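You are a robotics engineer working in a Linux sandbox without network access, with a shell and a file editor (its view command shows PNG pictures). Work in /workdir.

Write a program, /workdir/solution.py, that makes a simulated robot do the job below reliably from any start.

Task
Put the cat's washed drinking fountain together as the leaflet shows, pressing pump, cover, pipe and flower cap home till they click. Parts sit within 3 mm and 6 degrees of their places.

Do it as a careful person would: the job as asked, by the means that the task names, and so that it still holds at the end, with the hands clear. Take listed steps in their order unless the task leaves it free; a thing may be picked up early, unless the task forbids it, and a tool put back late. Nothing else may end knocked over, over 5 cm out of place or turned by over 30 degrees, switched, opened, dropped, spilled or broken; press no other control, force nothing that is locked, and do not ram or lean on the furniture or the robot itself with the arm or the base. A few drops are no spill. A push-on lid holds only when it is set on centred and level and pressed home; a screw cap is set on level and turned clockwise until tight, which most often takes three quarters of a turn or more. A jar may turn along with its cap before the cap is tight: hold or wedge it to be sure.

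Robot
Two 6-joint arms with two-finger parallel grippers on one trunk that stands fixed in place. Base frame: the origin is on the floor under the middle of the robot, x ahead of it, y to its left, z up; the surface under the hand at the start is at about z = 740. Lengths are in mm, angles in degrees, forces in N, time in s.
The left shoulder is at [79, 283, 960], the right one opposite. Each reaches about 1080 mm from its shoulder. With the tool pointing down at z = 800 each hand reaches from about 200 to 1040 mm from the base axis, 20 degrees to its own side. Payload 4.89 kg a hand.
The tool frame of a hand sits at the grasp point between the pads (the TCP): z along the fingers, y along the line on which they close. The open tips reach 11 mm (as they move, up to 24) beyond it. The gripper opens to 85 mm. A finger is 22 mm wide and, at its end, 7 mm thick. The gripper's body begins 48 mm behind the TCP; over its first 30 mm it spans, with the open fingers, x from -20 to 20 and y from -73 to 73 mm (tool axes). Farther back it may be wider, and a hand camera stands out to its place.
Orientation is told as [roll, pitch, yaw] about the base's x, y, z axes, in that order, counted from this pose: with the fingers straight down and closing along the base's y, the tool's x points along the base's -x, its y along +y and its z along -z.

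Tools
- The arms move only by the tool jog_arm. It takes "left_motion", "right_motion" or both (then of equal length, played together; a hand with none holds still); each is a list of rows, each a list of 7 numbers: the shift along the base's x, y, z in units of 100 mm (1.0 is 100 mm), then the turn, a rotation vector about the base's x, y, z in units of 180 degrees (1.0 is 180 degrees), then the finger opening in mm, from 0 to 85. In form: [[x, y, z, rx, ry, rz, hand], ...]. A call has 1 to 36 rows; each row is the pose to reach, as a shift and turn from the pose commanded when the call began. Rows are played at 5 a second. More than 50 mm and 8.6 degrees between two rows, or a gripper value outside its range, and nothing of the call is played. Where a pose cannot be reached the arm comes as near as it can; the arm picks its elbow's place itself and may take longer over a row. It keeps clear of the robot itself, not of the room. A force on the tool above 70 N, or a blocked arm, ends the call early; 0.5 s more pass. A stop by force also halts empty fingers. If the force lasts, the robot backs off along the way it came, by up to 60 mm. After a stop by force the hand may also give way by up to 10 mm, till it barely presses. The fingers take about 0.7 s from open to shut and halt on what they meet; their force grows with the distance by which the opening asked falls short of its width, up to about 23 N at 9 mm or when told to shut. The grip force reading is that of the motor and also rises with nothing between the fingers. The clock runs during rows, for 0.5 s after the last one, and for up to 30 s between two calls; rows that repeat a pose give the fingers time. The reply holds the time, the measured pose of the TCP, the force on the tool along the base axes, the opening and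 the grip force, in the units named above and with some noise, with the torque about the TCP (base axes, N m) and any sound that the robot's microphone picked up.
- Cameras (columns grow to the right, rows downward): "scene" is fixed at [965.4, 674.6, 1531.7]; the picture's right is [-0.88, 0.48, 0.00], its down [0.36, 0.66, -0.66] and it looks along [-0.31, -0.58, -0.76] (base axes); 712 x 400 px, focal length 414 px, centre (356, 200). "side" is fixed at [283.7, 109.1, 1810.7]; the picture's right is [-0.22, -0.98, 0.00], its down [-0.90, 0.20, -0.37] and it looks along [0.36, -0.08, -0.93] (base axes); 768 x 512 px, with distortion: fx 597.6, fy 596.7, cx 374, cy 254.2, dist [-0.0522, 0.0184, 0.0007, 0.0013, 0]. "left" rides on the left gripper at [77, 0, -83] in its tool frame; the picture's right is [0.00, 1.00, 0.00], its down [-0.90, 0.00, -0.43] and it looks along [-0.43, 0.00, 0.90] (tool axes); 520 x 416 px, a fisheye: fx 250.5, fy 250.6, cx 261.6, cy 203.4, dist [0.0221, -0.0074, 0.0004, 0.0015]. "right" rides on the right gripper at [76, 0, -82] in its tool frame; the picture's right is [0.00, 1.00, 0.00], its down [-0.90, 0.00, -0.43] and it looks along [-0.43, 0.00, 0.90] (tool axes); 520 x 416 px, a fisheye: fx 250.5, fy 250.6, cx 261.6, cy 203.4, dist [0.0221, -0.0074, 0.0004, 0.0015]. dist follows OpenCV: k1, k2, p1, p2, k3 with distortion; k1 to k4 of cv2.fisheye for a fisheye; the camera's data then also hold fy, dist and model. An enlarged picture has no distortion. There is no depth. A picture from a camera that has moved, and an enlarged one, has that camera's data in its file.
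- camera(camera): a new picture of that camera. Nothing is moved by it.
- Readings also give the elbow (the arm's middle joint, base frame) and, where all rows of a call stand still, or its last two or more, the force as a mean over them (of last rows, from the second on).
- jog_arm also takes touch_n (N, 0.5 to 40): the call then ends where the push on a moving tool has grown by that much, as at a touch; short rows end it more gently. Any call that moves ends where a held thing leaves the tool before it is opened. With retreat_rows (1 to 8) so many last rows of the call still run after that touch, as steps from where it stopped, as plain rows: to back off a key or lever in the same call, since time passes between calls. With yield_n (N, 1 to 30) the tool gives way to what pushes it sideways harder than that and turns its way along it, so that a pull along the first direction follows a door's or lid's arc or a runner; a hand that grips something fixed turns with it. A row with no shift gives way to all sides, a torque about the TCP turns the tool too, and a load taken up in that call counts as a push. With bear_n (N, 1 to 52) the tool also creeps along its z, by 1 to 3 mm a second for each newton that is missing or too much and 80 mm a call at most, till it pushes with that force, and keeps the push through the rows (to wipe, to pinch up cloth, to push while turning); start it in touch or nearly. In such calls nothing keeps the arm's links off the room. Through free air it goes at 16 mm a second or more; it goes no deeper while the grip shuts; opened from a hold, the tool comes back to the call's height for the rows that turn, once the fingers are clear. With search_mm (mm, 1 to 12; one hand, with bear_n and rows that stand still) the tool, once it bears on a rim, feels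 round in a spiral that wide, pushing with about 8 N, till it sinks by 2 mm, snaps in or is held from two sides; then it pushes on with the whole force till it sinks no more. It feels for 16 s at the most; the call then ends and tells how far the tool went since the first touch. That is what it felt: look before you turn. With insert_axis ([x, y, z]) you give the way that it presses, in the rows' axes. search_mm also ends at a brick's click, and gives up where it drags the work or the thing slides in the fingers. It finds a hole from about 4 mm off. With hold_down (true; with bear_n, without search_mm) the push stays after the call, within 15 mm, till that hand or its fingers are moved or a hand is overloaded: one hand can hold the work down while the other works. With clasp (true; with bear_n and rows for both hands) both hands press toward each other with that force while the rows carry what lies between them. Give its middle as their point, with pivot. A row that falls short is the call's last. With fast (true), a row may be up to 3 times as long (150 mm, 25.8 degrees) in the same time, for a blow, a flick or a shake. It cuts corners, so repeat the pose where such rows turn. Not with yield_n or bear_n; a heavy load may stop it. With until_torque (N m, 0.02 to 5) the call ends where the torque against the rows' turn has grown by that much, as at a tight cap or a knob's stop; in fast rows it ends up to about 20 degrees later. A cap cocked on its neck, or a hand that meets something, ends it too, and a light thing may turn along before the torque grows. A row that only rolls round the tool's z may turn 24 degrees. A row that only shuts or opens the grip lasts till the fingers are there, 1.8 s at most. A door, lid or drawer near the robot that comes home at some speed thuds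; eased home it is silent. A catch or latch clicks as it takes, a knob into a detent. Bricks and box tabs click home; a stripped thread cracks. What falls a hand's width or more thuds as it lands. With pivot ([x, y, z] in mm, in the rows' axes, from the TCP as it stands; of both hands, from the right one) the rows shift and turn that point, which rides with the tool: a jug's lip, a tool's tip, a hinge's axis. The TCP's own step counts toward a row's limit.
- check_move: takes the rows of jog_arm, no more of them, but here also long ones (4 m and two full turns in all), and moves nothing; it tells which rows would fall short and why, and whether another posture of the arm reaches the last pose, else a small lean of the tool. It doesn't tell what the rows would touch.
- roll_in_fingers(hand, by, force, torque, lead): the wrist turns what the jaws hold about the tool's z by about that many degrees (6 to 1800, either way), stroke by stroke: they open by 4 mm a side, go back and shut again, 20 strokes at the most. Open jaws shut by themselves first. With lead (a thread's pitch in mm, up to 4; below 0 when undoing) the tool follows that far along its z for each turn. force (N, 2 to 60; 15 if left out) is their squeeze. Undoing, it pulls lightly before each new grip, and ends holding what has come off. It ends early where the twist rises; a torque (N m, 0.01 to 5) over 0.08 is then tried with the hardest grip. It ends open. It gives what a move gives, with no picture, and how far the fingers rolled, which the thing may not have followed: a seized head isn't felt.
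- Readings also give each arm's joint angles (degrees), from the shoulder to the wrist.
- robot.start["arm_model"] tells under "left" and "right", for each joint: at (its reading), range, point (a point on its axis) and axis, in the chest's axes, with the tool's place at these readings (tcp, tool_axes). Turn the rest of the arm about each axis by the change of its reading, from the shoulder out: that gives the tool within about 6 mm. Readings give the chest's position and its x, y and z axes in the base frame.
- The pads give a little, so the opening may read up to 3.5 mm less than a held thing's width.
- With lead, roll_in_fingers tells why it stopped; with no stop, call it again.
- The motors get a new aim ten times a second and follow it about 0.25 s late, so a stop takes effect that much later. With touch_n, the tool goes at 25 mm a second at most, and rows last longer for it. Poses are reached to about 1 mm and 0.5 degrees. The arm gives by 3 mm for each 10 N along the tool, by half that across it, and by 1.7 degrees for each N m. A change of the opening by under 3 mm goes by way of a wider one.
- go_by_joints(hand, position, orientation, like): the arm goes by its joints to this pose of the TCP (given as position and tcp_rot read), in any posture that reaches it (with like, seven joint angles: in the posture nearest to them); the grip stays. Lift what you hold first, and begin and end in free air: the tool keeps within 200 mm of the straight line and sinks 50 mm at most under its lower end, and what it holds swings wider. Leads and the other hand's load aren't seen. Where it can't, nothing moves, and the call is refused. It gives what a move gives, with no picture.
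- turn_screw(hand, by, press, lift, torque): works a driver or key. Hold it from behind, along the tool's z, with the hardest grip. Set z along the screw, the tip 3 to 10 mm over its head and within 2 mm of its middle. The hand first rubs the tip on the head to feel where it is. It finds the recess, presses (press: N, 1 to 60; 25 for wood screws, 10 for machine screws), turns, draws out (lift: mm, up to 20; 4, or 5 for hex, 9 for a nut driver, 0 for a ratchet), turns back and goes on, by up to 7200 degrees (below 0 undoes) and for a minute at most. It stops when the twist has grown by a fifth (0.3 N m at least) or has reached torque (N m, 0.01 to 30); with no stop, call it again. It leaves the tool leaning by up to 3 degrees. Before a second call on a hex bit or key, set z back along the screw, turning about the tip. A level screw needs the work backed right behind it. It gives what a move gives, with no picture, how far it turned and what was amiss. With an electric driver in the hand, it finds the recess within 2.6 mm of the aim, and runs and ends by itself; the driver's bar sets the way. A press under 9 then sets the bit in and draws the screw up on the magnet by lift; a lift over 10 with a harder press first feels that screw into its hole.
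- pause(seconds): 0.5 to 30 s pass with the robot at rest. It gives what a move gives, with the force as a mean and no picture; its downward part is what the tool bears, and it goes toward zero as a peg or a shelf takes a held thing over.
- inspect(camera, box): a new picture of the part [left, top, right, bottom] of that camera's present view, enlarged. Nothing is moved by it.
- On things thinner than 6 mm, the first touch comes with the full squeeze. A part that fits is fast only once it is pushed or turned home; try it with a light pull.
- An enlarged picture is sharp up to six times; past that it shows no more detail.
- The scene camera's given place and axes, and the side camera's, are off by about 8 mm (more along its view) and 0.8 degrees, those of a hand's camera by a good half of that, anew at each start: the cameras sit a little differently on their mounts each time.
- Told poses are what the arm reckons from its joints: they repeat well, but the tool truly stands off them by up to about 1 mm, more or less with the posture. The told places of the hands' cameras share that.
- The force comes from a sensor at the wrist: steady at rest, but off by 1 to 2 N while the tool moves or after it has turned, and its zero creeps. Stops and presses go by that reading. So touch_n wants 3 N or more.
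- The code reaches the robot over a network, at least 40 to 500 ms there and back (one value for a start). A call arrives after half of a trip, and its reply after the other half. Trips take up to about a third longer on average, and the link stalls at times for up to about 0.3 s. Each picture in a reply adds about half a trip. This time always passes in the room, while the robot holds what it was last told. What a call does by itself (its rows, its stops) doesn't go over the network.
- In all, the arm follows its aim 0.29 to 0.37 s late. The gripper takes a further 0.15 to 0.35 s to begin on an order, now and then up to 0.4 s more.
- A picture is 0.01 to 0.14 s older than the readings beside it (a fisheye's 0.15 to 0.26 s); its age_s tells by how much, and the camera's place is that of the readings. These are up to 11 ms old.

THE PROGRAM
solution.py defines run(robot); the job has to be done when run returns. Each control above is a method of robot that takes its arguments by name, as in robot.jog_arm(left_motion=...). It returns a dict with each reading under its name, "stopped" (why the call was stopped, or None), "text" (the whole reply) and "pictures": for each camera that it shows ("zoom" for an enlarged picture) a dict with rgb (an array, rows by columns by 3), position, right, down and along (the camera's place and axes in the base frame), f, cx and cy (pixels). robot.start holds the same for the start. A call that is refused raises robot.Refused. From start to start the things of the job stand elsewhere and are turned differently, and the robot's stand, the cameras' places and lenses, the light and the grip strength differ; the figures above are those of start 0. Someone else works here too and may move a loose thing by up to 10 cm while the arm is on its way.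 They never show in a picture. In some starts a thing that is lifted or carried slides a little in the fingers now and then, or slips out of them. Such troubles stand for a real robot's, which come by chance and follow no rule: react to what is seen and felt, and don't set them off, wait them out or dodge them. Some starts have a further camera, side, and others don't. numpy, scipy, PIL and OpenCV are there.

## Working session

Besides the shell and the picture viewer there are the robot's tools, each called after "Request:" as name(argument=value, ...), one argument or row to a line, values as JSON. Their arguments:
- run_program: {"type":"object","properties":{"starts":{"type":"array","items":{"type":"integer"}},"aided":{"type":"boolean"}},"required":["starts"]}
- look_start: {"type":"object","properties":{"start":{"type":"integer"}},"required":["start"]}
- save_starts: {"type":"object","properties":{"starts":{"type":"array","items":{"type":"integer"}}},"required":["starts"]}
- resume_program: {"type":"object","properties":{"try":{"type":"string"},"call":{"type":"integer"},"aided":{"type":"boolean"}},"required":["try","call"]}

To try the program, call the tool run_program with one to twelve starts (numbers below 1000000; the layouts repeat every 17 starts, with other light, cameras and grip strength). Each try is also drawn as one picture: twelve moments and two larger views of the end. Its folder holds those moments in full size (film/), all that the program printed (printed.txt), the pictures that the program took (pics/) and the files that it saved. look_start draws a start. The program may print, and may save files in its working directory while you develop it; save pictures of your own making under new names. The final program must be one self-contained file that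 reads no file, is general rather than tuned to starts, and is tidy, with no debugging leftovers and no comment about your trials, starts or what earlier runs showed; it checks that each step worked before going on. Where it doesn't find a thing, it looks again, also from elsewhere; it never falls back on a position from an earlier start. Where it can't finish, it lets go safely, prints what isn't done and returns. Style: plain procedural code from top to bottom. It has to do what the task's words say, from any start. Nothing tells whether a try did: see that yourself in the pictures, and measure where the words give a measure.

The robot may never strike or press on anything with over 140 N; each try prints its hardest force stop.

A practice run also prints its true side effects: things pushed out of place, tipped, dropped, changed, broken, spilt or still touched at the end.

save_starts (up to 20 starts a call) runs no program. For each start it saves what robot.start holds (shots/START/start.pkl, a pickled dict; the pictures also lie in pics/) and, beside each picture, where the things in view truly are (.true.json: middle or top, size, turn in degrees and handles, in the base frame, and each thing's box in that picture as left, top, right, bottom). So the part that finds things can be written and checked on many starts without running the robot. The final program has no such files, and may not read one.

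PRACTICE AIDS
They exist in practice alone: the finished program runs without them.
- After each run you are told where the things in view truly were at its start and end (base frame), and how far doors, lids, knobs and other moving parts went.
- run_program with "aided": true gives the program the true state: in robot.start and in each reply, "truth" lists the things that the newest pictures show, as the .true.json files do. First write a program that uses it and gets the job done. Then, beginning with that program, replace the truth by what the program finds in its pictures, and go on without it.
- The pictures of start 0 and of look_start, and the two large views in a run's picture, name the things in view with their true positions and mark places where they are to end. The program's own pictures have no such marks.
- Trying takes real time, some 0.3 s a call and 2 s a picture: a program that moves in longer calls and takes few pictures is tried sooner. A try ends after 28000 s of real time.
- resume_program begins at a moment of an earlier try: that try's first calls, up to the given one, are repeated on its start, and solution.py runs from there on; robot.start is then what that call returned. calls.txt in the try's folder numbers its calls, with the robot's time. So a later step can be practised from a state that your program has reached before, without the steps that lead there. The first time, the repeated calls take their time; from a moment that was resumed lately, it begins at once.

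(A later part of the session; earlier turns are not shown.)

View /workdir/runs/058_start714007/film.png

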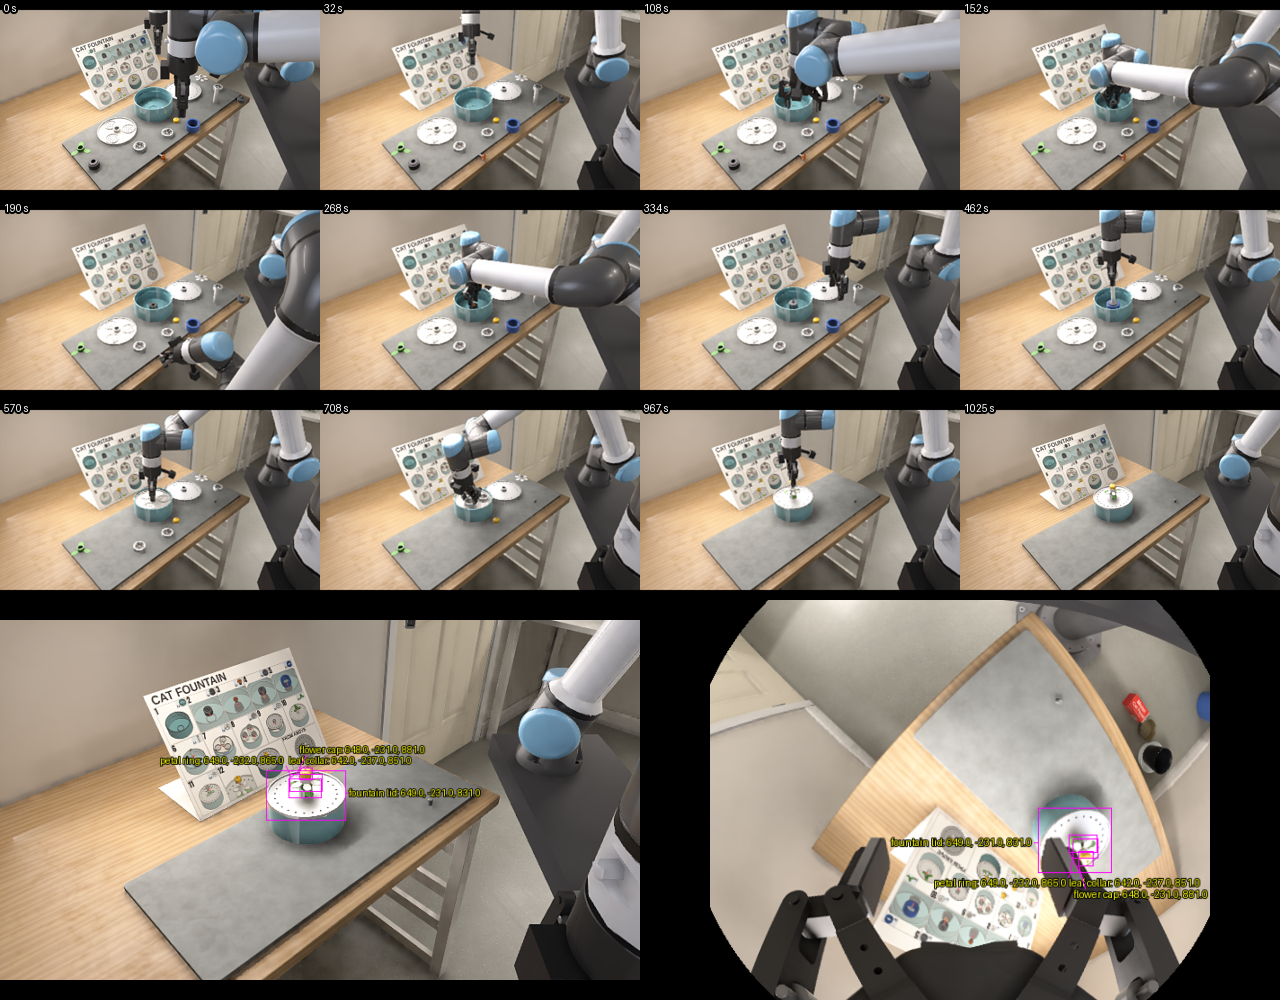

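View /workdir/runs/058_start81604/film.png

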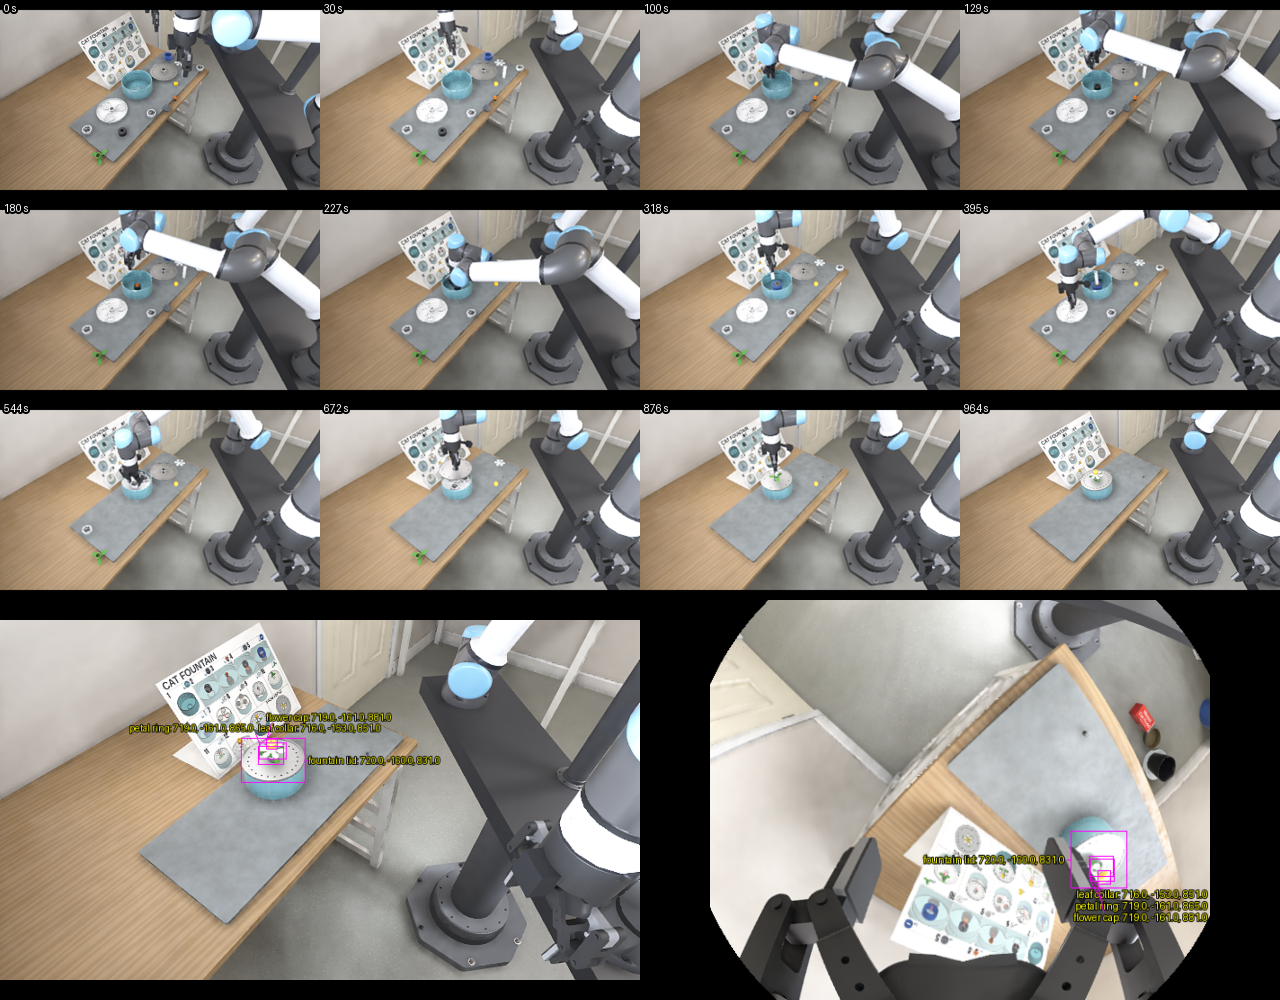

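```bash
cd /workdir; sed -n 276,287p src/7_work.py; python tools/mont.py v/m58.png 4 0.6 $(for d in runs/058_*; do ls $d/film/11_*; done) | tail -1
python - <<'EOF'
import numpy as np
# start: bowl xy, xy of the round parts (impeller, sleeve, tray, lid, ring, motor, cover, pipe, cap), turns of tray, collar, ring
T={51000:((684,-55),[(683,-55),(684,-55),(684,-55),(684,-55),(683,-55),(684,-55),(684,-55),(684,-55),(684,-55)],(105,106,-76)),
61201:((719,-161),[(719,-160),(720,-161),(720,-161),(720,-160),(719,-161),(719,-161),(719,-161),(719,-161),(720,-160)],(-135,106,-76)),
71402:((684,-125),[(684,-125),(684,-125),(684,-125),(685,-125),(684,-125),(684,-125),(684,-125),(684,-125),(684,-125)],(-135,105,-135)),
81604:((719,-161),[(719,-160),(720,-161),(720,-161),(720,-160),(719,-161),(719,-160),(719,-160),(719,-160),(719,-161)],(-135,105,-135)),
91805:((719,-161),[(719,-160),(719,-161),(719,-161),(720,-161),(720,-161),(719,-161),(719,-161),(719,-161),(719,-161)],(105,105,105)),
102008:((684,-125),[(684,-125)]*9,(-15,104,165)),
204010:((684,-125),[(684,-125),(684,-124),(684,-125),(685,-125),(684,-126),(684,-125),(684,-125),(684,-125),(684,-125)],(105,-15,-77)),
306012:((719,-231),[(719,-231),(719,-231),(719,-231),(720,-232),(719,-231),(719,-231),(719,-231),(719,-231),(719,-231)],(-135,-14,-15)),
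408013:((719,-161),[(718,-161),(719,-161),(720,-161),(720,-161),(719,-161),(719,-161),(719,-161),(719,-161),(719,-161)],(-15,-15,-135)),
510014:((684,-196),[(684,-195),(684,-196),(684,-196),(685,-196),(684,-196),(684,-196),(684,-196),(684,-196),(684,-196)],(-135,-135,166)),
612011:((719,-19),[(718,-19),(719,-18),(719,-19),(719,-20),(719,-20),(719,-19),(719,-19),(719,-19),(719,-20)],(-15,109,-14)),
714007:((648,-231),[(648,-231),(649,-231),(649,-231),(649,-231),(649,-232),(648,-231),(648,-231),(648,-231),(648,-231)],(-135,-135,42))}
w=lambda a,p:(a+135+p/2)%p-p/2
for s,(b,xy,(t,c,r)) in T.items():
    print(s,'worst off axis %.1f mm'%np.linalg.norm(np.array(xy)-b,axis=1).max(),'tray/collar/ring off by',w(t,120),w(c,120),w(r,60))
EOF
```

```text
def draw_nearer(job, kind, pose):
    """Draws a part that lies too far out for a grip toward the arm, with the shut fingertips on its top."""
    hand, job["astray"] = nearest_hand(job, pose[:3, 3]), True
    arm = job["arms"][hand]
    plan = plan_drag(job, hand, kind, pose) if np.linalg.norm(pose[:3, 3] - arm["base"]) > 1000 else None
    if plan is None:
        raise RuntimeError(f"there is no way to grip the {kind}")
    first, last = plan
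    note('drag', kind, first[:3, 3], last[:3, 3], round(lean_of(first)), posture(arm, first)[:3])  #DBG
    arm["opening"], job["setbacks"] = 0.0, job["setbacks"] + 1
    travel(job, hand, raised(first))
51000 worst off axis 1.0 mm tray/collar/ring off by 0.0 1.0 -1.0
61201 worst off axis 1.4 mm tray/collar/ring off by 0.0 1.0 -1.0
71402 worst off axis 1.0 mm tray/collar/ring off by 0.0 0.0 0.0
81604 worst off axis 1.4 mm tray/collar/ring off by 0.0 0.0 0.0
91805 worst off axis 1.0 mm tray/collar/ring off by 0.0 0.0 0.0
102008 worst off axis 0.0 mm tray/collar/ring off by 0.0 -1.0 0.0
204010 worst off axis 1.0 mm tray/collar/ring off by 0.0 0.0 -2.0
306012 worst off axis 1.4 mm tray/collar/ring off by 0.0 1.0 0.0
408013 worst off axis 1.0 mm tray/collar/ring off by 0.0 0.0 0.0
510014 worst off axis 1.0 mm tray/collar/ring off by 0.0 0.0 1.0
612011 worst off axis 1.0 mm tray/collar/ring off by 0.0 4.0 1.0
714007 worst off axis 1.4 mm tray/collar/ring off by 0.0 0.0 -3.0
```

View /workdir/v/m58.png

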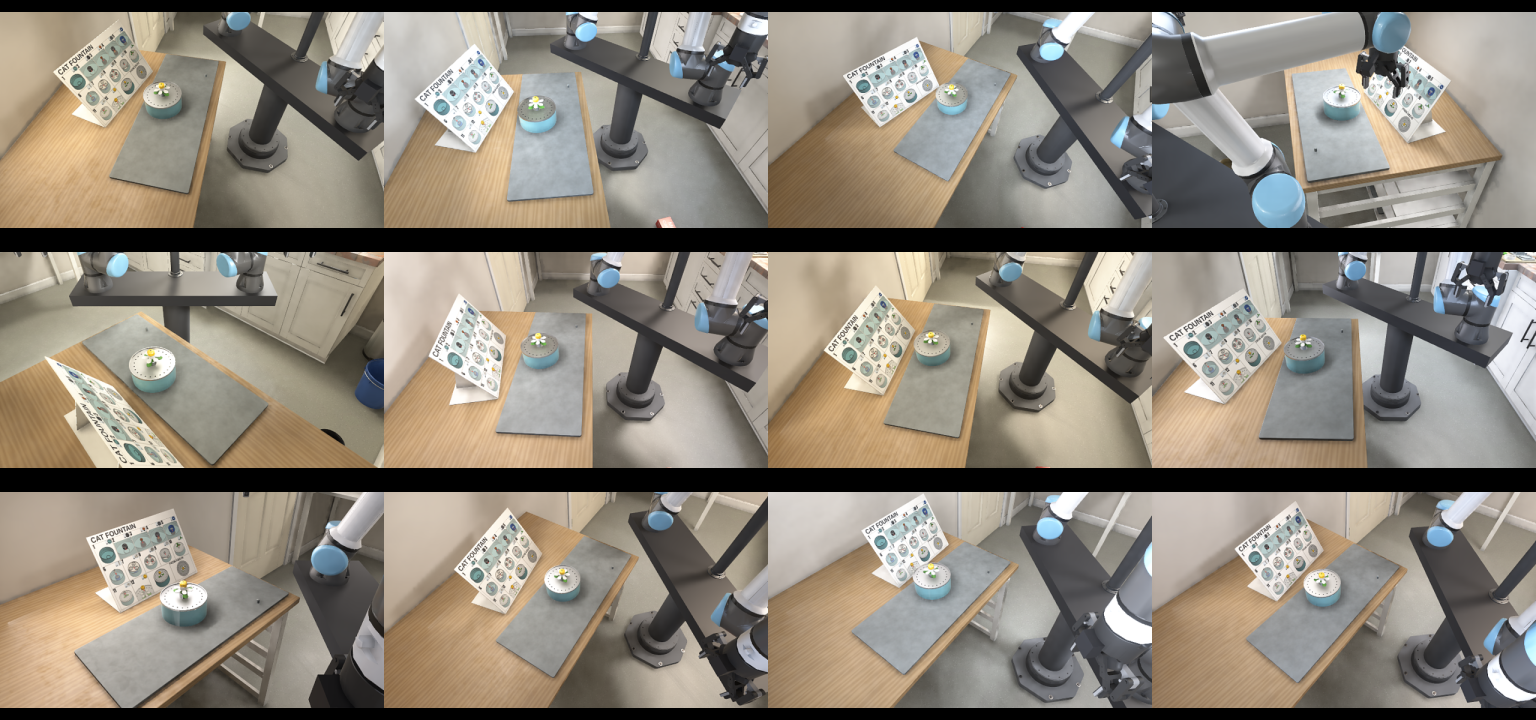

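```bash
cd /workdir; cmp solution.py final_v8.py && echo final; for d in runs/055_* runs/056_* runs/058_*; do cmp -s $d/solution.py solution.py || echo "differs $d"; sort -u $d/printed.txt | grep -v "put together" | cut -c1-110 | sed "s|^|${d#runs/}: |"; done; grep -l "put together" runs/055_*/printed.txt runs/056_*/printed.txt runs/058_*/printed.txt | wc -l
```

```text
final
055_start125: Setback: the tray isn't where it was
055_start128: Setback: the impeller isn't where it was
055_start129: Setback: the collar isn't in its place
055_start135: Setback: the sleeve isn't where it was
056_start139: Setback: the impeller isn't where it was
056_start140: Setback: the left arm was stopped: stopped in row 18 (left hand): the held thing left the tool; the commanded 
056_start20001: Setback: the left arm was stopped: stopped in row 8 (left hand): the held thing left the tool; the commanded p
056_start5230: Not done: put in the motor, put in the impeller, put in the cover, put in the sleeve, put in the pipe, put in 
056_start5230: Setback: the left arm was stopped: stopped in row 4 (left hand): the held thing left the tool; the commanded p
056_start5230: Setback: the motor wasn't found
056_start6347: Setback: the pod isn't in its place
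056_start7462: Setback: the tray has slipped
056_start8575: Setback: the impeller wasn't found
058_start204010: Setback: the collar isn't in its place
058_start51000: Setback: the tray isn't where it was
058_start61201: Setback: the motor wasn't found
058_start714007: Setback: there is no way to grip the collar
058_start81604: Setback: the left arm was stopped: stopped in row 10 (left hand): the held thing left the tool; the commanded 
058_start81604: Setback: there is no way to grip the collar
058_start91805: Setback: the fingers missed the tray
35
```

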